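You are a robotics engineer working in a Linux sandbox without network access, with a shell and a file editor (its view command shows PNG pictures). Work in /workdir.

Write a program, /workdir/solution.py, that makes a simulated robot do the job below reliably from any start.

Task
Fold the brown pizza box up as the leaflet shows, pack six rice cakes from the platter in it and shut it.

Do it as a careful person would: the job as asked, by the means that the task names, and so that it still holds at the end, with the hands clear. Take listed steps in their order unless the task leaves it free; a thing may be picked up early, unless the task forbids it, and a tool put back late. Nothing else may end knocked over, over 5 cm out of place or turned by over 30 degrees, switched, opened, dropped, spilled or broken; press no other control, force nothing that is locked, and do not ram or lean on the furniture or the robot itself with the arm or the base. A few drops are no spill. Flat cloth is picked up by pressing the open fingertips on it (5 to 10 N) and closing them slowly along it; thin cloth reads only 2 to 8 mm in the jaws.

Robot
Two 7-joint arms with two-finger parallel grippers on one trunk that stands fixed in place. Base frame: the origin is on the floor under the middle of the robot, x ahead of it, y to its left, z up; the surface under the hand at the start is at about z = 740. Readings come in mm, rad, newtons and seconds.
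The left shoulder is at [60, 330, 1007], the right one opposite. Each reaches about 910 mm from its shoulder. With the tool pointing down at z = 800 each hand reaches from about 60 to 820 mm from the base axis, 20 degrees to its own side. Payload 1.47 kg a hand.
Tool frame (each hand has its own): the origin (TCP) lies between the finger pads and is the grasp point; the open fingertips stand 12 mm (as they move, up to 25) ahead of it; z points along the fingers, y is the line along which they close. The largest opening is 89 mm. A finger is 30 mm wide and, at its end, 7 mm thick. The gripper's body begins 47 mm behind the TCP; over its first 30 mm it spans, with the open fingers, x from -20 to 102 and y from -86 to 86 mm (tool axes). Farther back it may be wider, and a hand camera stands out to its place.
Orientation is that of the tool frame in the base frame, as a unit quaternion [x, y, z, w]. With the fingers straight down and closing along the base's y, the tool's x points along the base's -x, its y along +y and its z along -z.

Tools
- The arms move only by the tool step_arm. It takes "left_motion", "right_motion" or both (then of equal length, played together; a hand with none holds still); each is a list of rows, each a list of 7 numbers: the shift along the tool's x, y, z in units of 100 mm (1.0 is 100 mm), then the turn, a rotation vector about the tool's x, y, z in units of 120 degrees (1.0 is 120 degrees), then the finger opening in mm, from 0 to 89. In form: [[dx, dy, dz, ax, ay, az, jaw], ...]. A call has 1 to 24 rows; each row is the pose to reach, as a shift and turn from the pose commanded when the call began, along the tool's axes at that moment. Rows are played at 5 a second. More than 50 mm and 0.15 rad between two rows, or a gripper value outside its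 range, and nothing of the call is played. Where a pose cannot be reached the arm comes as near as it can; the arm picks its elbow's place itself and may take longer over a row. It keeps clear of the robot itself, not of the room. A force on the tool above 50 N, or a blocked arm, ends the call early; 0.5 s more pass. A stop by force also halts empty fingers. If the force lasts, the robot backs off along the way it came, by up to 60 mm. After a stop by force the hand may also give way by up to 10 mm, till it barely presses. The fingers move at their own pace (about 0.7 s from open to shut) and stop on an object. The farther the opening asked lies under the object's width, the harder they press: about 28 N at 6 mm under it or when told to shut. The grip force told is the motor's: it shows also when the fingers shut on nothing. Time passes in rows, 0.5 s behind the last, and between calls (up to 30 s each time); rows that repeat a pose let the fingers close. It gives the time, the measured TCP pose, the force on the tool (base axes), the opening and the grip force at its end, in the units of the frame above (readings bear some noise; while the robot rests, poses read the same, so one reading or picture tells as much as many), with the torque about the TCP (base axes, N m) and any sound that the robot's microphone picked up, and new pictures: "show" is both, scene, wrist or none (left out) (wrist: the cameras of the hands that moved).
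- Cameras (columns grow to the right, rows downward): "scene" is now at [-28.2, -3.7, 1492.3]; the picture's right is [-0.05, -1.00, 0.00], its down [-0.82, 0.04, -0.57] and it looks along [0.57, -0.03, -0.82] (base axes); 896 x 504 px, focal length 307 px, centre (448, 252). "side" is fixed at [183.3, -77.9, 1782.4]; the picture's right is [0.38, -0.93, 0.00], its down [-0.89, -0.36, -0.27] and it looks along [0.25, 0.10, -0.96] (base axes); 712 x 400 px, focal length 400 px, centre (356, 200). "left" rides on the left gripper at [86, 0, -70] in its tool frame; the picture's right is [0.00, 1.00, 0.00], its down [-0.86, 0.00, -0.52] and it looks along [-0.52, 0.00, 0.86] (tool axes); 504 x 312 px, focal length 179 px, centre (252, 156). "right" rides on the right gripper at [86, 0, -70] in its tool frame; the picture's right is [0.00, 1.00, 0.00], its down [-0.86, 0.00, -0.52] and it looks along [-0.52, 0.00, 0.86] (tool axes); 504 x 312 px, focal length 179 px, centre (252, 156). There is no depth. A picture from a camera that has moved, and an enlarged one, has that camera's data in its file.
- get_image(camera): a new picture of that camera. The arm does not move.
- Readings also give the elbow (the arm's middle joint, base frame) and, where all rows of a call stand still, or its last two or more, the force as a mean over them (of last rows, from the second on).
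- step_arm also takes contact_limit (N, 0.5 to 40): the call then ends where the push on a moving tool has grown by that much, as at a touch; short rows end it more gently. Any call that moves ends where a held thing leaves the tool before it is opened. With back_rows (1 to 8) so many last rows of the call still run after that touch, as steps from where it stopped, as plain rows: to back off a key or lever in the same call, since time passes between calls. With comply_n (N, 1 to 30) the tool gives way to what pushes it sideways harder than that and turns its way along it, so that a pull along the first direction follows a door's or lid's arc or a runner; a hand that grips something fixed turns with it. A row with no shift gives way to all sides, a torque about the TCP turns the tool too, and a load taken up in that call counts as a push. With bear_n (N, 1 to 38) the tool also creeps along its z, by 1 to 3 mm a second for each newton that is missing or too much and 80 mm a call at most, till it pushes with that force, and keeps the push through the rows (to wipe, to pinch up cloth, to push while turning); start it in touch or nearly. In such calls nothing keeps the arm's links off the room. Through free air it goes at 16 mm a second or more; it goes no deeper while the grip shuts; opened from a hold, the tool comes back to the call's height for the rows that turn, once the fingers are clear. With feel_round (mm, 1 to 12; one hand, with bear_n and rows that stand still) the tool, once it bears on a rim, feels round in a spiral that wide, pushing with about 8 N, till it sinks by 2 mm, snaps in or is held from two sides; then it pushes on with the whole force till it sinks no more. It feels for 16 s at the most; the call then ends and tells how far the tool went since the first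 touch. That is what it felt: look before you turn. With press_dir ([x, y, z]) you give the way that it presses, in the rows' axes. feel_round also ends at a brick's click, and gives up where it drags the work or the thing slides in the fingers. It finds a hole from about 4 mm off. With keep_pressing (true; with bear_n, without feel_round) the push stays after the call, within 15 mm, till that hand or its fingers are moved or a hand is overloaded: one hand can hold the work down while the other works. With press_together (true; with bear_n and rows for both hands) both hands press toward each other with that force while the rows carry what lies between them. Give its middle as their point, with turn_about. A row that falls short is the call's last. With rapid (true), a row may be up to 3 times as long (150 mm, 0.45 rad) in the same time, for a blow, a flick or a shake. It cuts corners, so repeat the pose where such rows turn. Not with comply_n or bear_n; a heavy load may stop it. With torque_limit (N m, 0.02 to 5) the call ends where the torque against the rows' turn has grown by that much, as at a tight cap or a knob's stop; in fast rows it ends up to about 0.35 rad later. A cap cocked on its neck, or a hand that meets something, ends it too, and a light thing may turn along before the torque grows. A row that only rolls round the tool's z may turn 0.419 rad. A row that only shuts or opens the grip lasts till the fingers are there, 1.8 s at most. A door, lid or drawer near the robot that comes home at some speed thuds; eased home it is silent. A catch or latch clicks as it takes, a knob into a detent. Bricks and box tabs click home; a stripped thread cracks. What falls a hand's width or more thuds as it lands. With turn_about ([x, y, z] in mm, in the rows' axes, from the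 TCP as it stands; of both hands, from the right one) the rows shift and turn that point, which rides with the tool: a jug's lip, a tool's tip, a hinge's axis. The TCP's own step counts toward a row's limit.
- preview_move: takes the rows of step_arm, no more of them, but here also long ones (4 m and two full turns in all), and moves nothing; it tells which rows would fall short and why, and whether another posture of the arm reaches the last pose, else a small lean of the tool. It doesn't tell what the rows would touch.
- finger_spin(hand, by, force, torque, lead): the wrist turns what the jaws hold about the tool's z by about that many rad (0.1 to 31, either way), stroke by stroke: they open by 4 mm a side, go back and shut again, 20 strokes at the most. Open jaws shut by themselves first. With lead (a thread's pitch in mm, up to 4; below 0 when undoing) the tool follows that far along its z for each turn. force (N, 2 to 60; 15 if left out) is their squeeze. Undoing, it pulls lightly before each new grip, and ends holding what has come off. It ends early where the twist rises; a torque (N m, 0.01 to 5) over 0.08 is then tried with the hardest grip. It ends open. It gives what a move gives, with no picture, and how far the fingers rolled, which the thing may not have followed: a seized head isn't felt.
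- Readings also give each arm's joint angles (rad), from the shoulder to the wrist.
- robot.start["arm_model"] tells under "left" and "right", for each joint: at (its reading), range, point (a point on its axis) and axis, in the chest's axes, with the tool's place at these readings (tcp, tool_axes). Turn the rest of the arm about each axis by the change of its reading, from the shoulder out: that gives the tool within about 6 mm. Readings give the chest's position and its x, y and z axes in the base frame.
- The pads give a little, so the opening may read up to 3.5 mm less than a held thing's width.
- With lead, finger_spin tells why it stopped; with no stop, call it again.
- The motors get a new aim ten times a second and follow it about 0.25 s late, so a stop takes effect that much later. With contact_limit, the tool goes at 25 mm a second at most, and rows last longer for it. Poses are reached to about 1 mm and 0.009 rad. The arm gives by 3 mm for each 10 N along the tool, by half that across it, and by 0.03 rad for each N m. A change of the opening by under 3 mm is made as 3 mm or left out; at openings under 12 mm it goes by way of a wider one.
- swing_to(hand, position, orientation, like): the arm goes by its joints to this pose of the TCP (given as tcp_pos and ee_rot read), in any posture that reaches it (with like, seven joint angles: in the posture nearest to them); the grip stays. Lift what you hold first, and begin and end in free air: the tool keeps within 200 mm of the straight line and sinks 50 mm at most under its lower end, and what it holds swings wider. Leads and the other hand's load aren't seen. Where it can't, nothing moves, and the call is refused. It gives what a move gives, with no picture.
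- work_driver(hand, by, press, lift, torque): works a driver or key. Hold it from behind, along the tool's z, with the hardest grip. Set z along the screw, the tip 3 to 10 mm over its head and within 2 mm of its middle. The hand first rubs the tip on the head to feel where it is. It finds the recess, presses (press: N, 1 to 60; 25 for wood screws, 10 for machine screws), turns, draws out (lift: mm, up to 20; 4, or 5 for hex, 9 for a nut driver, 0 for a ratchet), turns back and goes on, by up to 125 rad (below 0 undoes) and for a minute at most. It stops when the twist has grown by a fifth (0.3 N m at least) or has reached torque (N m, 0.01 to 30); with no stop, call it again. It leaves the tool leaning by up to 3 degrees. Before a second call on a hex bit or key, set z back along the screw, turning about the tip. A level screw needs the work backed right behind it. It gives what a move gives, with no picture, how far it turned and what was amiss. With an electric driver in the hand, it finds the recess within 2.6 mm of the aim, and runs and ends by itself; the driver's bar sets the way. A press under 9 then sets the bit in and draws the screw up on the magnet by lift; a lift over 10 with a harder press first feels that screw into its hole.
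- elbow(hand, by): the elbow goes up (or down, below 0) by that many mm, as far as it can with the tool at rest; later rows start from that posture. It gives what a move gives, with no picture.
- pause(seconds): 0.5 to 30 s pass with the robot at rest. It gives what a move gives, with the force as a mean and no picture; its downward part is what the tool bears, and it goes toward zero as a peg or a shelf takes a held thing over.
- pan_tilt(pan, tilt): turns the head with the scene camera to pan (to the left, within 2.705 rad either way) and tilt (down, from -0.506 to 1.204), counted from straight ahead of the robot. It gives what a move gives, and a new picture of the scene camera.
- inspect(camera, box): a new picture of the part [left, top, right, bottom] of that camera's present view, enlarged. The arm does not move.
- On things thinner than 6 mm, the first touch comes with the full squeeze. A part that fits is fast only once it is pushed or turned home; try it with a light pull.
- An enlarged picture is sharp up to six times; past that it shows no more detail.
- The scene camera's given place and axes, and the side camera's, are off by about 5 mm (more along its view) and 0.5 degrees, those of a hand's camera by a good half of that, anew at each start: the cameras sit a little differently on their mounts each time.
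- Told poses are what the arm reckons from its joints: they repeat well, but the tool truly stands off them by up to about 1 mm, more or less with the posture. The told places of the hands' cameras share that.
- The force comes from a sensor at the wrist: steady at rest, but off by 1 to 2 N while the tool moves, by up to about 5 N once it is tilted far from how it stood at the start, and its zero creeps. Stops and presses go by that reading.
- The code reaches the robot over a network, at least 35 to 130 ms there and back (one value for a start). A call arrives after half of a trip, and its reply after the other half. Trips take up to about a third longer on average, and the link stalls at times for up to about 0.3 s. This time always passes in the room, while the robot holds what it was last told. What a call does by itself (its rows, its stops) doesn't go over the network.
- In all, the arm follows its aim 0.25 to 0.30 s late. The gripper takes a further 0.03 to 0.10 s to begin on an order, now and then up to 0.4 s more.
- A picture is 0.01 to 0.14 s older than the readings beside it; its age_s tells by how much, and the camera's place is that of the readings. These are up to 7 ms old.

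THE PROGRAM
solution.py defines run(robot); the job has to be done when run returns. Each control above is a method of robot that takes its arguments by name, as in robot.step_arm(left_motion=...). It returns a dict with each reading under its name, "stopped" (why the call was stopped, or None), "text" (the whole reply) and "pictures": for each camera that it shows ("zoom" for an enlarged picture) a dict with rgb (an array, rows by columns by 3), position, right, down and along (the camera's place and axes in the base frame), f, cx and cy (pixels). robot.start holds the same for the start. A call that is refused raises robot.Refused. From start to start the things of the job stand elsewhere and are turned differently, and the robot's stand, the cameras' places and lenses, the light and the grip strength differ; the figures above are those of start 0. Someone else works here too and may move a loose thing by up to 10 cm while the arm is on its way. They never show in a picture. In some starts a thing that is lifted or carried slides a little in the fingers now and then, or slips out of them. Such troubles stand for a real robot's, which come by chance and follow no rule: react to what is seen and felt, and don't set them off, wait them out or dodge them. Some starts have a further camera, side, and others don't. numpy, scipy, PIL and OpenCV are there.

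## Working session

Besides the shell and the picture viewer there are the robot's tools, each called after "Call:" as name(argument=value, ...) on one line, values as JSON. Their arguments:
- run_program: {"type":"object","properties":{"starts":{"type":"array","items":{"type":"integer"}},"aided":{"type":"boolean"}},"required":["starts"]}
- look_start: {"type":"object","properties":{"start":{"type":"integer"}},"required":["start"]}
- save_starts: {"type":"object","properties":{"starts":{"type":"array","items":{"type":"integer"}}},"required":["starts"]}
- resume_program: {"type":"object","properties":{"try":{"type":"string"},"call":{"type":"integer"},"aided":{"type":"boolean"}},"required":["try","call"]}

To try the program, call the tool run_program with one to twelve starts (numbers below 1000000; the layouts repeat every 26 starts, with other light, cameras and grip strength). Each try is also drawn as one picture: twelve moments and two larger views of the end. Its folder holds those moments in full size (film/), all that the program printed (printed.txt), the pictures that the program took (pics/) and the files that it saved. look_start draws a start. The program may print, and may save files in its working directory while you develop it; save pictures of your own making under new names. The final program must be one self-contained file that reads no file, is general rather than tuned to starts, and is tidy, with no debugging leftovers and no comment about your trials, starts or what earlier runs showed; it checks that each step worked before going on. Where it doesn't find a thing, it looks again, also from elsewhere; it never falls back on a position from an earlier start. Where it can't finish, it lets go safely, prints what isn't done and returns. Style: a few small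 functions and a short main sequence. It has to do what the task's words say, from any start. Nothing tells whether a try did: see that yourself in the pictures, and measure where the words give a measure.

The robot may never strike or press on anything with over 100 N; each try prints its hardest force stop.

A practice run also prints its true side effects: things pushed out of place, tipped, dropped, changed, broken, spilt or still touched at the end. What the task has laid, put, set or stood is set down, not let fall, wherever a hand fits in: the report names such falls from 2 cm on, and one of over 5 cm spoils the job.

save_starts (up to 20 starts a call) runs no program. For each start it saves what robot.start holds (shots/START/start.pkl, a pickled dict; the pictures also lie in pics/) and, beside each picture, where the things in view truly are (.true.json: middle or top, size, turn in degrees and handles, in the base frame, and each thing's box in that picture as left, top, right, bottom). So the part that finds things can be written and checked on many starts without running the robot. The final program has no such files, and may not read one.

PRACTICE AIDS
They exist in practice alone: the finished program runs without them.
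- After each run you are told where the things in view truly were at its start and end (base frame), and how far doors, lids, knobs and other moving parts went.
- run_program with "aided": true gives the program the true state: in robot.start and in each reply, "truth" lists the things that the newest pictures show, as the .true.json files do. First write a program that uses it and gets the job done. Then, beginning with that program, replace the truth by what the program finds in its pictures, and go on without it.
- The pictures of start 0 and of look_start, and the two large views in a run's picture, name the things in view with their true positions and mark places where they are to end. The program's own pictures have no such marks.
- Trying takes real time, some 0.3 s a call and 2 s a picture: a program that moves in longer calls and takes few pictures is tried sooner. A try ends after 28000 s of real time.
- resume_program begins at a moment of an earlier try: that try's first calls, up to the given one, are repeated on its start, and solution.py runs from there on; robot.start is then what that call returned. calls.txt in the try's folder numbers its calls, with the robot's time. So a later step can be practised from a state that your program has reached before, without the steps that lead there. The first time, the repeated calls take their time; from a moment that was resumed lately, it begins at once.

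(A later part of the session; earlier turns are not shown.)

```bash
cd /workdir; ls; ls dev; wc -l dev/*.py; cat dev/lib1.py
```

```text
dev
my
pics
pr.sh
runs
sheet.py
shots
solution.py
start0
a1.py
a2.py
a3.py
dbg.py
e1.py
e2.py
e3.py
e4.py
e5.py
e6.py
e7.py
e8.py
flt.sh
layouts.json
lib0.py
lib1.py
loc.py
looks.py
main1.py
mc.py
sim.py
sim_old.py
sim_old2.py
t0.py
t1.py
t2.py
tools.py
x1.py
   158 dev/a1.py
   335 dev/a2.py
   379 dev/a3.py
    29 dev/dbg.py
    19 dev/e1.py
    13 dev/e2.py
    25 dev/e3.py
    22 dev/e4.py
    30 dev/e5.py
    26 dev/e6.py
    39 dev/e7.py
    34 dev/e8.py
   109 dev/lib0.py
   172 dev/lib1.py
    12 dev/loc.py
    10 dev/looks.py
    23 dev/main1.py
    10 dev/mc.py
   252 dev/sim.py
   240 dev/sim_old.py
   249 dev/sim_old2.py
     6 dev/t0.py
     4 dev/t1.py
     4 dev/t2.py
    30 dev/tools.py
    53 dev/x1.py
  2283 total
import re
from collections import namedtuple
import cv2
import numpy as np
from scipy.spatial.transform import Rotation

X, Y, Z = np.eye(3)
HANDS = ("left", "right")
TABLE = 740.0
CARD = 3.0
SHOULDER = {"left": np.array([60.0, 330, 1007]), "right": np.array([60.0, -330, 1007])}
Pose = namedtuple("Pose", "p R jaw")


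def vec(*values):
    return np.array(values, float)


def turn(axis, degrees):
    return Rotation.from_rotvec(np.asarray(axis, float) * np.radians(degrees))


def heading(degrees):
    return turn(Z, degrees).apply(X)


def tool(camera, towards=0, lean=0):
    """Fingers down, the camera on the side `camera`, the hand leaning `towards` by `lean` (degrees)."""
    return turn(heading(towards + 90), lean) * turn(Z, camera - 180) * turn(Y, 180)


def tip_length(jaw):
    return np.interp(jaw, [0, 15, 30, 45, 60, 75, 89], [24.2, 24.9, 24.8, 23.4, 20.7, 17, 12.1])


def tip_at(point, R, jaw=0, x=0, y=0):
    """The pose that brings the spot (x, y) in the plane of the fingertips to a point."""
    return Pose(np.asarray(point, float) - R.apply([x, y, tip_length(jaw)]), R, jaw)


def shifted(pose, by=(0, 0, 0), jaw=None):
    return Pose(pose.p + by, pose.R, pose.jaw if jaw is None else jaw)


def between(a, b, step):
    spin = (a.R.inv() * b.R).as_rotvec()
    n = max(1, int(np.ceil(max(np.linalg.norm(b.p - a.p) / step, np.linalg.norm(spin) / 0.145))))
    return [Pose(a.p + (b.p - a.p) * k / n, a.R * Rotation.from_rotvec(spin * k / n), b.jaw) for k in range(1, n + 1)]


def within_reach(hand, pose):
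    """Leans the hand about its fingertips, as far as its wrist is too near to the shoulder."""
    along = pose.R.apply(Z)
    arm = pose.p - 247 * along - SHOULDER[hand]
    lean = turn(np.cross(Z, arm) / np.hypot(*arm[:2]), np.degrees(max(0, 245 - np.linalg.norm(arm)) / 260))
    return Pose(pose.p + 24 * (along - lean.apply(along)), lean * pose.R, pose.jaw)


class Rig:
    def __init__(self, robot):
        self.robot, self.last, self.clicks = robot, robot.start, 0
        self.aim = {hand: self.pose(hand) for hand in HANDS}

    def pose(self, hand):
        r = self.last
        return Pose(vec(*r[hand + "_tcp_pos"]), Rotation.from_quat(r[hand + "_ee_rot"]), min(89, max(0, r[hand + "_gripper_width"])))

    def force(self, hand):
        return vec(*self.last[hand + "_wrist_force"])

    def move(self, step=45, options={}, **ways):
        paths = {}
        for hand, way in ways.items():
            way = [self.aim[hand]] + [within_reach(hand, pose) for pose in ([way] if isinstance(way, Pose) else way)]
            paths[hand] = [pose for a, b in zip(way, way[1:]) for pose in between(a, b, step)]
        length = max(map(len, paths.values()))
        paths = {hand: path + path[-1:] * (length - len(path)) for hand, path in paths.items()}
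        done = 0
        while done < length:
            rows = {}
            for hand, path in paths.items():
                p, back = self.aim[hand].p, self.aim[hand].R.inv()
                part = path[done:done + 24]
                rows[hand + "_motion"] = [[*back.apply(q.p - p) / 100, *(back * q.R).as_rotvec() / np.radians(120), float(q.jaw)] for q in part]
                self.aim[hand] = part[-1]
            self.last = self.robot.step_arm(**rows, **options)
            stopped = self.last["stopped"]
            self.clicks += "click" in self.last["text"]
            if "sound" in self.last["text"] or "click" in self.last["text"]: print('SOUND', self.last["time_s"], extra(self.last))
            short = [hand for hand in paths if np.linalg.norm(self.pose(hand).p - self.aim[hand].p) > 4 + 0.8 * np.linalg.norm(self.force(hand))]
            if stopped or short:
                print('SHORT/STOP', short, stopped, [self.pose(h).p - self.aim[h].p for h in paths], extra(self.last))
                if stopped and ("passed its limit" in stopped or "force on" in stopped): raise RuntimeError(stopped)
                for hand in paths:
                    self.aim[hand] = self.pose(hand)._replace(jaw=self.aim[hand].jaw)
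                if stopped and "left the tool" in stopped:
                    done = min(length - 1, done + int(re.search(r"row (\d+)", stopped)[1]))
                    return self.move(50, options, **{hand: path[done:] for hand, path in paths.items()})
                return False
            done += 24
        return True

    def swing(self, hand, pose):
        side = 1 if hand == "left" else -1
        bearing = np.arctan2(pose.p[1] - 330 * side, pose.p[0] - 60)
        camera = turn(Z, -np.degrees(bearing)).apply(pose.R.apply(X))
        like = [-side * bearing, 0, 0, 1.7, 0, 1.4, np.arctan2(camera[1], camera[0])]
        self.last = self.robot.swing_to(hand=hand, position=pose.p.tolist(), orientation=pose.R.as_quat().tolist(), like=[float(q) for q in like])
        self.aim[hand] = pose._replace(jaw=self.aim[hand].jaw)


def mirrored(outline):
    return [(-u, v) for u, v in outline]


def both(outline):
    return outline + mirrored(outline)[::-1]


SIDE = [(86.5, -88), (136.5, -88), (136.5, 88), (86.5, 88)]
FRONT_EAR = [(89.5, -88), (134, -88), (134, -127), (124, -147), (89.5, -147)]
BACK_EAR = [(89.5, 88), (134, 88), (134, 124), (124, 144), (89.5, 144)]
WING = [(82, 147.5), (90.5, 149.7), (98.5, 155.5), (107.5, 165.7), (116, 179), (124, 192), (124, 289), (82, 305)]
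Panel = namedtuple("Panel", "parent pivot axis outline")
PANELS = {
    "box": Panel(None, None, None, both([(86.5, -91.5), (86.5, 91.5)])),
    "nS": Panel("box", -86.5 * X, Y, mirrored(SIDE)),
    "fS": Panel("box", 86.5 * X, -Y, SIDE),
    "nFE": Panel("nS", -88 * Y, -X, mirrored(FRONT_EAR)),
    "fFE": Panel("fS", -88 * Y, -X, FRONT_EAR),
    "nBE": Panel("nS", 88 * Y, X, mirrored(BACK_EAR)),
    "fBE": Panel("fS", 88 * Y, X, BACK_EAR),
    "FW": Panel("box", -91.5 * Y, -X, both([(87, -91.5), (87, -141.5)])),
    "WT": Panel("FW", -141.5 * Y, -X, both([(83, -141.5), (83, -148.5)])),
    "IW": Panel("WT", -148.5 * Y, -X, both([(83, -148.5), (81, -195.5)])),
    "BW": Panel("box", 91.5 * Y, X, both([(86.5, 91.5), (86.5, 141.5)])),
    "LID": Panel("BW", 141.5 * Y, X, both([(82, 141.5), (82, 314)])),
    "nW": Panel("LID", -82 * X, Y, mirrored(WING)),
    "fW": Panel("LID", 82 * X, -Y, WING),
    "FL": Panel("LID", 314 * Y, X, both([(77, 314), (65.5, 354)])),
}


class Box(dict):
    """x, y, yaw of the floor and the angle of each crease."""

    def but(self, **changes):
        return Box(self, **changes)

    def frame(self, name):
        panel = PANELS[name]
        if panel.parent is None:
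            return turn(Z, self["yaw"]), vec(self["x"], self["y"], TABLE + CARD / 2)
        R, t = self.frame(panel.parent)
        fold = turn(panel.axis, self.get(name, 0))
        return R * fold, t + R.apply(panel.pivot - fold.apply(panel.pivot))

    def at(self, u, v, w=0, on="box"):
        R, t = self.frame(on)
        return R.apply([u, v, w]) + t

    def way(self, u, v, w=0, on="box"):
        return self.frame(on)[0].apply([u, v, w])

    def tool(self, camera, towards=0, lean=0):
        return tool(camera + self["yaw"], towards + self["yaw"], lean)


def touch(point, R, direction, jaw=0):
    """The pose in which the closed fingertips, coming along `direction`, just touch a point."""
    x, y, _ = np.tanh(8 * R.inv().apply(direction))
    return tip_at(point, R, jaw, 15 * x, 7 * y)
```

```bash
cd /workdir; cat dev/a3.py; cat dev/dbg.py; cat dev/main1.py
```

```text
OVERHANG = 48
SIDEWAYS = 0 if globals().get('LOCAL') else 0.13


def unit(v):
    return v / np.linalg.norm(v)


def span(a, b, step=8):
    return np.linspace(a, b, int(np.ceil(abs(b - a) / step)) + 1)


def ramp(x, a, b, fa, fb):
    return np.interp(x, [a, b], [fa, fb])


def drawn_back(pose, by):
    return shifted(pose, -by * pose.R.apply(Z))


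def off_table(pose, gap=1.2):
    lowest = min((pose.p + pose.R.apply([x, y, 24.2]))[2] for x in (-15, 15) for y in (-7, 7))
    return shifted(pose, Z * max(0, TABLE + gap - lowest))


def over(rig, hand, pose, height=80):
    """The way up to a clear height, across, and down to a pose."""
    start = rig.aim[hand]
    lift = [shifted(q, Z * max(0, TABLE + height + 25 - q.p[2])) for q in (start, pose)]
    return [lift[0], lift[1], pose]


def bear(rig, hand, point, R, newtons, jaw=0):
    free = rig.force(hand)
    outward = unit((point - SHOULDER[hand]) * [1, 1, 0])
    rig.move(step=7, **{hand: [touch(point, R, -Z, jaw), touch(point - newtons * (0.45 * Z + SIDEWAYS * outward), R, -Z, jaw)]})
    missing = newtons - (rig.force(hand) - free)[2]
    if missing > 4:
        rig.move(step=6, **{hand: shifted(rig.aim[hand], -Z * min(10, missing / 1.8))})
    print('press', hand, rig.force(hand) - free)


def press(rig, hand, point, R, newtons=22, jaw=0):
    rig.move(**{hand: over(rig, hand, touch(point + 8 * Z, R, -Z, jaw), 65)})
    bear(rig, hand, point, R, newtons, jaw)


def behind(box, name, u, v, R, depth, facing=None, inward=None):
    """The closed fingers at a panel's outer face, reaching `depth` past the spot (u, v) of its edge."""
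    normal, along = box.way(0, 0, 1, name), R.apply(Z)
    inward = unit(along - max(0, along @ normal) * normal) if inward is None or along @ normal < 0 else box.way(*inward, on=name)
    return touch(box.at(u, v, -CARD / 2, name) + depth * inward, R, normal if facing is None else unit(normal + facing))


def survey(rig, box):
    for hand, side in (('left', 1), ('right', -1)):
        rig.swing(hand, Pose(vec(min(box['x'], 600), box['y'] + 30 + 150 * side, TABLE + 190), tool(0, 180 - 40 * side, 28), 89))
    rig.home = dict(box)


def pull(rig, box):
    def spot(b, off, z):
        return tip_at(b.at(135.3 + off, 68, z - 1.5), b.tool(1, 180, 30), 89, -15)
    goal = box.but(x=rig.edge + OVERHANG, yaw=0)
    rig.move(left=[spot(box, 15, 70), spot(box, 15, 25)], right=Pose(goal.at(30, -190, 150), tool(0, -90, 15), 0))
    rig.move(step=13, left=spot(box, 15, -1))
    rig.move(step=20, left=[spot(goal, 0, -1), spot(goal, 8, 0), spot(goal, 8, 40)])
    box.update(goal)
    hover(rig, box, 'left', 110)


def wall_pose(box, s, angle, lean, v):
    name = "nS" if s < 0 else "fS"
    R = box.tool(0, 90 - 90 * s, ramp(angle, 90 - lean, 90, lean, 0))
    return behind(box.but(**{name: angle}), name, 136.5 * s, v, R, ramp(angle, 90, 130, 13, 10))


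def bend_far_panel(rig, box, spot, near, tilt):
    def lifted(angle):
        R = box.tool(0, 180, 35)
        edge = box.at(86.5, -20) + turn(box.way(0, 1), angle).apply(box.way(near - 86.5, 0, -1.5))
        return tip_at(edge + 15 * R.apply(Z), R, 0, 15)
    press(rig, 'left', box.at(*spot, 1.5), box.tool(0, 90, 15), 20)
    hook = shifted(lifted(0), box.way(-5, 0, 0))
    rig.move(right=over(rig, 'right', drawn_back(hook, 35), 70))
    rig.move(step=25, right=[hook] + [lifted(a) for a in span(0, tilt, 5)])
    peek(rig, box, 'left', 'tilted', False)
    angles = span(tilt, 0, 5)
    rig.move(step=25, right=[lifted(a) for a in angles] + [hook],
             left=[touch(box.at(*spot, 1.5 + np.interp(a / tilt, [0, 0.48, 0.76], [13, 1, -8])), rig.aim['left'].R, -Z) for a in angles])
    rig.move(step=10, left=shifted(rig.aim['left'], 20 * Z))


def start_far_wall(rig, box):
    bend_far_panel(rig, box, (116, 20), -136.5, 44)
    hover(rig, box, 'left', 110)


def start_far_wing(rig, box):
    bend_far_panel(rig, box, (108, 240), -88, 52)
    rig.move(right=drawn_back(rig.aim['right'], 40))
    hover(rig, box, 'left', 220)
    hover(rig, box, 'right', -60)


def overfold(rig, box, hand, pose, first, top, seconds):
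    rig.move(step=20, **{hand: [pose(a) for a in span(first, top, 9)]})
    rig.last = rig.robot.pause(seconds=seconds)
    peek(rig, box, hand, 'held', False); brief(rig, 'max', hand)
    back = [pose(a) for a in span(top, 80, 18)]
    rig.move(**{hand: back + [shifted(back[-1], 30 * Z + (pose(65).p - back[-1].p))]})


def fold_near_wall(rig, box):
    press(rig, 'left', box.at(0, 30, 1.5), box.tool(0, 90, 35), 24)
    peek(rig, box, 'right', 'pressed')
    overfold(rig, box, 'right', lambda a: wall_pose(box, -1, a, 35, -20), 0, 155, 7)
    hover(rig, box, 'right', -110)


def fold_far_wall(rig, box):
    def pose(angle):
        return off_table(wall_pose(box, 1, angle, 12, 25))
    rig.move(left=over(rig, 'left', shifted(pose(17), box.way(15, 0, 60))))
    press(rig, 'right', box.at(0, -35, 1.5), box.tool(0, -90, 38), 24)
    peek(rig, box, 'left', 'pressed')
    start = shifted(pose(17), box.way(15, 0))
    rig.move(step=25, left=[shifted(start, Z * z) for z in (14, 6, 2, 0)])
    overfold(rig, box, 'left', pose, 17, 159, 7)
    hover(rig, box, 'left', 110)


def fold_ear(rig, box, hand, s, e):
    """s: near or far side, e: front or back."""
    def spot(inward, beyond, jaw=0, z=7):
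        return tip_at(box.at(s * (86.5 - inward), e * (88 + beyond), z), box.tool(90 * e), jaw)

    def opening(inward, beyond, first, second):
        return [spot(inward, beyond, first), spot(inward, beyond, first)._replace(jaw=second)]
    way = [spot(-48, 48), spot(-10, 53), spot(15, 44), *opening(27, 28, 0, 24), *opening(19, 23, 24, 50), spot(9, 17, 50), spot(10, 3, 50), spot(13, -2, 40), spot(13, -8, 33), spot(8, -18, 23)]
    rig.move(**{hand: over(rig, hand, shifted(way[0], 12 * Z), 60)})
    rig.move(step=26, **{hand: way + [spot(3, -24, 10)] * 4}); brief(rig, 'pinched', hand)
    rig.move(step=26, **{hand: [spot(3, -24, 10)._replace(jaw=43), spot(16, -16, 43), spot(16, -16, 43, 62)]})
    peek(rig, box, hand, 'ear')


def hover(rig, box, hand, v):
    side = 1 if hand == 'left' else -1
    rig.move(**{hand: [shifted(rig.aim[hand], Z * max(0, TABLE + 90 - rig.aim[hand].p[2])), Pose(box.at(30, v, 140), box.tool(0, 90 * side, 8), 0)]})


def back_ears(rig, box):
    for s in (1, -1):
        fold_ear(rig, box, 'left', s, 1)
    hover(rig, box, 'left', 110)


def shift_tray(rig, box, goal):
    def grip(b, z, jaw):
        return tip_at(b.at(-87, 20, z), b.tool(90), jaw)
    rig.move(left=shifted(rig.aim['left'], 30 * Z))
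    rig.move(left=over(rig, 'left', grip(box, 15, 36), 60))
    rig.move(step=15, left=[grip(box, 15, 36)._replace(jaw=0), grip(box, 15, 0), grip(goal, 15, 0), grip(goal, 15, 0), grip(goal, 15, 0)._replace(jaw=26)])
    rig.move(left=grip(goal, 70, 26))
    box.update(goal)


def front_ears(rig, box):
    hover(rig, box, 'right', -130)
    if box['x'] > rig.edge + OVERHANG + 7 or abs(box['yaw']) > 2:
        shift_tray(rig, box, box.but(x=rig.edge + OVERHANG - 2, yaw=0)); peek(rig, box, 'right', 'shifted')
    press(rig, 'left', box.at(0, 45, 1.5), box.tool(0, 90, 38))
    peek(rig, box, 'right', 'held')
    for s in (1, -1):
        fold_ear(rig, box, 'right', s, -1)
    hover(rig, box, 'right', -130)


def raise_front(rig, box):
    def pose(angle):
        return behind(box.but(FW=angle, WT=0, IW=0), "IW", -82, -178, box.tool(0, 180, 35), 17, box.way(0, 0.3))
    if box.at(-82, -178)[0] > rig.edge - 24:
        shift_tray(rig, box, box.but(x=rig.edge + OVERHANG - 2, yaw=0)); peek(rig, box, 'right', 'shifted')
        press(rig, 'left', box.at(0, 45, 1.5), box.tool(0, 90, 38))
    hook = shifted(pose(0), box.way(-6, 0, -3))
    rig.move(right=over(rig, 'right', drawn_back(hook, 35), 60))
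    rig.move(step=25, right=[hook] + [pose(a) for a in span(0, 92)])
    peek(rig, box, 'right', 'raised', False)
    rig.move(right=[pose(a) for a in span(92, 36, 14)] + [shifted(pose(36), box.way(-15, -15))])
    box["FW"] = 42
    hover(rig, box, 'right', -190)


def grip_pose(box, name, station, angle, reach, jaw=0, offset=0):
    """Jaws on both faces of a panel that stands at `angle`, the tips `reach` from its crease."""
    b, panel = box.but(**{name: angle}), PANELS[name]
    normal, axis = b.way(0, 0, 1, name), b.way(*panel.axis, on=name)
    radial = np.cross(normal, axis)
    R = Rotation.from_matrix(np.column_stack([np.cross(normal, radial), -normal, -radial]))
    point = b.at(*(panel.pivot + station * np.abs(panel.axis)), on=name) + reach * radial + offset * normal
    return Pose(point + 24.2 * radial, R, jaw)


def crease_front(rig, box):
    def at(top, jaw=7):
        return grip_pose(box.but(FW=box["FW"] - top / 9), "WT", 0, top, min(1.5, top / 20 - 3), jaw)
    rig.move(right=over(rig, 'right', drawn_back(at(0, 30), 70), 110))
    rig.move(step=25, right=at(0, 30))
    rig.move(right=[at(0)] + [at(a) for a in span(0, 100)] + [at(100)] * 3)
    peek(rig, box, 'right', 'max', False); brief(rig, 'max', 'right')
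    if np.linalg.norm(rig.force('right')) < 2.5: raise RuntimeError('fork missed')
    end = at(50, 24)
    rig.move(right=[at(a) for a in span(100, 50)] + [end, drawn_back(end, 70)])


BACKZ, TUCKR = 30, 37
PUSHES = [(6, 4), (12, 8), (17, 10), (20, 10), (20, 2), (22, -4), (26, 8), (28, -2)]


def roll_front(rig, box):
    outer, inner = box.tool(0, -90, 40), box.tool(0, 90, 40)

    def strip(R, u, reach, wall, top, fold=0):
        b = box.but(FW=wall, WT=top, IW=fold)
        return touch(b.at(u, -148.5 - reach, -CARD / 2, "IW"), R, b.way(0, 0, 1, "IW"))

    def backing(gap, z=BACKZ):
        return touch(box.at(0, -93 - gap, z), outer, box.way(0, 1))
    rig.move(right=over(rig, 'right', strip(outer, 24, 12, 24, 45), 90))
    rig.move(step=14, right=[strip(outer, 24, 12, a, t) for a, t in [(a, 45) for a in span(24, 80)] + [(86, 55), (90, 65), (90, 78), (90, 90), (90, 104)]]); brief(rig, 'over', 'right')
    peek(rig, box, 'right', 'over', False)
    held = strip(inner, -12, 25, 90, 92, 20)
    rig.move(step=25, left=[shifted(rig.aim['left'], 15 * Z), shifted(rig.aim['left'], 80 * Z), shifted(held, 40 * Z)])
    peek(rig, box, 'left', 'let go', False)
    rig.move(step=10, left=held); brief(rig, 'taken', 'left', 'right')
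    rig.move(step=20, right=[shifted(rig.aim['right'], 20 * Z), backing(25, 70), backing(25), backing(0)]); brief(rig, 'backed', 'left', 'right')
    peek(rig, box, 'left', 'backed', False)
    rig.move(step=8, left=[strip(inner, -12, ramp(a, 20, 60, 25, TUCKR), 90, 92, a) for a in span(20, 72)], right=backing(-2)); brief(rig, 'tucked', 'left', 'right')
    peek(rig, box, 'left', 'tucked', False)
    start = rig.aim['left']
    for push, rise in PUSHES:
        rig.move(step=2.5, left=shifted(start, box.way(0, -push, rise)), right=backing(-2 - push / 2, BACKZ - 0.4 * rise)); brief(rig, f'more {push} {rise}', 'left', 'right'); peek(rig, box, 'left', 'more', False)
        if rig.clicks: break
    rig.move(step=5, left=touch(box.at(-12, -68, 22), inner, box.way(0, -1)), right=backing(15))
    rig.move(left=shifted(rig.aim['left'], box.way(0, 50, 80)), right=backing(20, 90))
    hover(rig, box, 'left', 130)
    hover(rig, box, 'right', -110)


def place_tray(rig, box):
    if box['IW'] < 60 and not rig.clicks: raise RuntimeError('NOT LOCKED')
    goal = box.but(x=rig.edge + 42, y=max(-30, rig.home['y'] - 122), yaw=2)

    def grip(b, z, jaw):
        return tip_at(b.at(0, -88, z), b.tool(0), jaw)
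    rig.move(right=over(rig, 'right', grip(box, 15, 36), 60))
    rig.move(right=[grip(box, 15, 36)._replace(jaw=0), grip(box, 15, 0)]); brief(rig, 'pinch', 'right'); peek(rig, box, 'right', 'pinch', False)
    rig.move(step=20, right=grip(goal, 15, 0))
    rig.move(right=[grip(goal, 15, 0)._replace(jaw=26), grip(goal, 75, 26), Pose(goal.at(30, -80, 140), goal.tool(0, -90, 8), 0)]); brief(rig, 'open', 'right')


def hook(rig, box, pose, also={}):
    below = shifted(pose, box.way(0, 9, -3))
    rig.move(left=over(rig, 'left', drawn_back(below, 40), 70))
    return below


def raise_lid(rig, box):
    def pose(angle):
        return behind(box.but(BW=angle, LID=min(angle, 8)), "LID", -108, 295, box.tool(0, 90, 38), 17)
    below = hook(rig, box, pose(0))
    press(rig, 'right', box.at(0, 20, 1.5), box.tool(0, -90, 35))
    rig.move(step=30, left=[below] + [pose(a) for a in span(0, 88, 7)])
    peek(rig, box, 'left', 'raised', False)
    rig.move(left=[pose(a) for a in span(88, 30, 11)] + [shifted(pose(30), box.way(0, 50, -10))])
    box["BW"] = 36


def wing_pose(box, s, angle):
    name = "nW" if s < 0 else "fW"
    return behind(box.but(BW=0, LID=0, **{name: angle}), name, 116 * s, 292, box.tool(0, 90, 40), 16, box.way(-0.3 * s * (angle < 90), 0), (-0.5 * s, -0.8))


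def crease(rig, box, pose, first, seconds):
    rig.move(step=20, left=[pose(a) for a in span(first, 177, 12)])
    rig.last = rig.robot.pause(seconds=seconds)
    peek(rig, box, 'left', 'held', False); brief(rig, 'max', 'left')
    back = [pose(a) for a in span(177, 90, 18)]
    rig.move(left=back + [drawn_back(shifted(back[-1], pose(70).p - back[-1].p), 50), Pose(box.at(30, 370, 130), box.tool(0, 90, 30), 0)])


def lay_lid(rig, box):
    R, rest = box.tool(0, -90, 33), box.get("BW", 28)

    def down(angle):
        return touch(box.but(BW=angle, LID=0).at(0, 228, 1.5, "LID"), R, -Z)
    rig.move(left=Pose(box.at(30, 400, 150), box.tool(0, 90, 30), 0), right=[shifted(rig.aim['right'], 110 * Z), shifted(down(rest), box.way(0, -25, 30))])
    rig.move(step=20, right=[down(a) for a in span(rest + 5, 3, 6)])
    bear(rig, 'right', box.at(0, 228, 1.5), R, 24)


def fold_far_wing(rig, box):
    def pose(angle):
        return off_table(wing_pose(box, 1, angle))
    start = shifted(pose(20), box.way(18, 5))
    rig.move(step=30, left=[shifted(start, Z * z) for z in (70, 14, 6, 2, 0)])
    peek(rig, box, 'left', 'ready', False)
    crease(rig, box, pose, 20, 1)


def fold_near_wing(rig, box):
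    rig.move(step=25, left=hook(rig, box, wing_pose(box, -1, 0)))
    crease(rig, box, lambda a: wing_pose(box, -1, a), 0, 1)


def fold_flap(rig, box):
    def pose(angle):
        u = ramp(angle, 45, 85, min(-68, rig.edge - box.at(0, 350)[0] - 20), 0)
        return behind(box.but(BW=0, LID=0, FL=angle), "FL", u, 354, box.tool(0, 90, 35), ramp(angle, 20, 120, 17, 12), None, (0, -1))
    rig.move(step=25, left=hook(rig, box, pose(0)))
    crease(rig, box, pose, 0, 8)


def pack(rig, box):
    rig.move(step=25, right=[touch(box.but(BW=a, LID=0).at(0, 240, 1.5, 'LID'), rig.aim['right'].R, -Z) for a in span(0, 48, 8)])
    rig.move(right=[Pose(box.at(0, 70, 150), box.tool(0, -90, 15), 0), Pose(vec(rig.edge + 230, box['y'] - 225, TABLE + 150), tool(0), 60)])
    r = rig.robot.get_image(camera='right')
    peek(rig, box, 'right', 'before')
    cakes = sorted((t for t in thing(r, 'rice cake')), key=lambda t: t['centre'][0])
    places = [(u, v) for u in (-49, 0, 49) for v in (38, -32)]
    for k, (cake, (u, v)) in enumerate(zip(cakes, places)):
        jaw = 44 - SQUEEZE[k]
        x, y, _ = cake['centre']
        at = tip_at((x, y, TABLE + 13.5), tool((cake['yaw'] + 135) % 90 - 45), jaw)
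        to = tip_at(box.at(u, v, 11.5), box.tool(0), jaw)
        rig.move(right=[shifted(at, 62 * Z, 56), shifted(at, jaw=56)])
        rig.move(right=[at] * 2); brief(rig, f'grip {jaw}', 'right')
        rig.move(step=35, right=[shifted(at, 60 * Z), shifted(to, 60 * Z), shifted(to, 10 * Z), to]); brief(rig, 'set', 'right')
        rig.move(right=[shifted(to, jaw=52), shifted(to, 62 * Z, 52)]); peek(rig, box, 'right', 'cake', False)
    print([(t['centre'], t['yaw']) for t in thing(rig.robot.get_image(camera='right'), 'rice cake')])


SQUEEZE = [3, 3, 3.5, 3.5, 4, 2.5]


def put_back(rig, box):
    def hands(b, off, z=20):
        return dict(left=tip_at(b.at(-103.5 - off, 0, z), b.tool(0), 80), right=tip_at(b.at(0, -100.5 - off, z), b.tool(0, -90, 15), 0))
    goal = box.but(x=rig.home['x'], y=rig.home['y'], yaw=0)
    rig.move(**{hand: over(rig, hand, pose, 90) for hand, pose in hands(box, 10).items()})
    rig.move(step=16, **{hand: [hands(box, 0)[hand], pose, hands(goal, 8)[hand]] for hand, pose in hands(goal, 0).items()})
    box.update(goal)
    rig.move(left=[hands(goal, 8, 90)['left'], Pose(box.at(0, 130, 170), tool(0, 140, 20), 0)], right=[hands(goal, 8, 90)['right'], Pose(box.at(0, -130, 170), tool(0, -140, 20), 0)])


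def shut(rig, box):
    def pose(angle):
        u = 0
        b = box.but(BW=min(90, angle), LID=max(min(angle, 6), angle - 90))
        return behind(b, "LID", u, 314, box.tool(0, 90, ramp(angle, 90, 180, 35, 25)), ramp(angle, 10, 60, 17, 24), None, (0, -1))
    first = max(10, box.get("BW", 0) - 8)
    below = hook(rig, box, pose(first))
    press(rig, 'right', box.at(0, -88, 51.5), box.tool(0, -90, 38), 18)
    rig.move(step=30, left=[below] + [pose(a) for a in span(first, 90, 6)])
    peek(rig, box, 'left', 'up', False); brief(rig, 'up', 'left')
    for a, b in ((90, 130), (130, 160), (160, 171)):
        rig.move(step=20, left=[pose(a) for a in span(a, b, 6)])
        peek(rig, box, 'right', 'tuck', False); brief(rig, 'tuck', 'left')
    rig.move(right=shifted(rig.aim['right'], box.way(0, -40, 40)))
    rig.move(step=8, left=[pose(180), shifted(pose(180), -4 * Z)]); brief(rig, 'home', 'left')
    peek(rig, box, 'right', 'home', False)
    rig.move(step=10, left=shifted(pose(180), 30 * Z)); brief(rig, 'off', 'left')
    peek(rig, box, 'right', 'off', False)
    rig.move(left=Pose(box.at(30, 60, 150), box.tool(0, 90, 15), 0), right=Pose(box.at(30, -150, 140), box.tool(0, -90, 15), 0))


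STEPS = [(survey, 'left'), (pull, 'left'), (start_far_wall, 'left'), (fold_near_wall, 'right'), (fold_far_wall, 'left'), (back_ears, 'left'), (front_ears, 'right'), (raise_front, 'right'), (crease_front, 'right'), (roll_front, 'right'), (place_tray, 'right'),
         (start_far_wing, 'left'), (raise_lid, 'left'), (lay_lid, 'left'), (fold_far_wing, 'left'), (fold_near_wing, 'left'), (fold_flap, 'left'), (pack, 'right'), (shut, 'right'), (put_back, 'right')]

import builtins, json
np.set_printoptions(precision=1, suppress=True, linewidth=200)
_log=open('log.txt','w') if not globals().get('LOCAL') else None
def print(*a,**k): builtins.print(*a,file=_log,flush=True)
SHORT={'left side':'nS','right side':'fS','left front ear':'nFE','right front ear':'fFE','left back ear':'nBE','right back ear':'fBE','front wall':'FW','wall top':'WT','inner wall':'IW','back wall':'BW','lid':'LID','lid flap':'FL','left lid wing':'nW','right lid wing':'fW'}
def extra(r): return [l[:260] for l in r['text'].split('\n') if l and not l.startswith(('time_s','left_','right_','chest','head','left joints','right joints','stopped'))] or ''
def truth(r):
    d={}
    for t in r.get('truth',[]):
        if t['name']=='brown pizza box': d.update(x=t['centre'][0],y=t['centre'][1]-91.5*(1-np.cos(np.radians(t['tilt']))),yaw=t['yaw'],tilt=t['tilt'])
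        elif t['name'].startswith('brown') and 'now' in t: d[SHORT[t['name'][16:]]]=t['now']
    return d
def fmt(d): return ' '.join(f'{k}={v:.0f}' if k!='yaw' else f'yaw={v:.1f}' for k,v in d.items() if abs(v)>1.5 or k=='yaw')
def peek(rig,box,cam,tag='',update=True):
    d={}; shots=[]
    for c in ([cam] if globals().get('LOCAL') or tag=='cake' else ['left','right'] if not update else ['scene','left','right']): 
        r=rig.robot.get_image(camera=c); d.update(truth(r)); shots.append(dict(cam=c,position=[float(x) for x in r['pictures'][c]['position']],truth=r.get('truth')))
    if not globals().get('LOCAL'):
        with open('looks.jsonl','a') as f: f.write(json.dumps(dict(tag=tag,t=rig.last['time_s'],shots=shots,prior=box,seen=d,edge=rig.edge,readings={k:v for k,v in rig.last.items() if k.startswith(('left_','right_'))}),default=float)+'\n')
    print(f"   {tag} t={rig.last['time_s']}:",fmt(d))
    if update:
        box.update(d)
        if globals().get('NOISE'):
            for k,sd in dict(x=1,y=1,yaw=.4,FW=2,BW=2).items(): box[k]+=NOISE*sd*np.clip(RNG.normal(),-1.7,1.7)
    return d
def brief(rig,tag,*hands):
    for h in hands: print(f"{tag} {h[0]} t={rig.last['time_s']} e={rig.pose(h).p-rig.aim[h].p} F={rig.force(h)} w={rig.last[h+'_gripper_width']} g={rig.last[h+'_grip_force']}",extra(rig.last))
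def thing(r,name): return [t for t in r['truth'] if t['name']==name]


def run(robot):
    if globals().get('LOCAL'): return run_(robot)
    try: run_(robot)
    except Exception:
        import traceback; print(traceback.format_exc()[-900:])


def run_(robot):
    rig = Rig(robot)
    box = Box(truth(robot.start))
    rig.edge = globals().get('EDGE') or (thing(robot.start, 'platter') or [dict(centre=[box['x']])])[0]['centre'][0] - 200
    first, last = globals().get('RANGE', (0, 99))
    rig.home = dict(globals().get('HOME') or box)
    if first:
        if globals().get('LOCAL'):
            rig.aim = robot.aims
        else:
            for cam in ('scene', 'left', 'right'): peek(rig, box, cam, 'resume')
    for i, (step, cam) in list(enumerate(STEPS))[first:last]:
        step(rig, box); peek(rig, box, cam, f'== {i} {step.__name__}')
        if globals().get('LOCAL'): robot.keep(i + 1, rig.aim)
```

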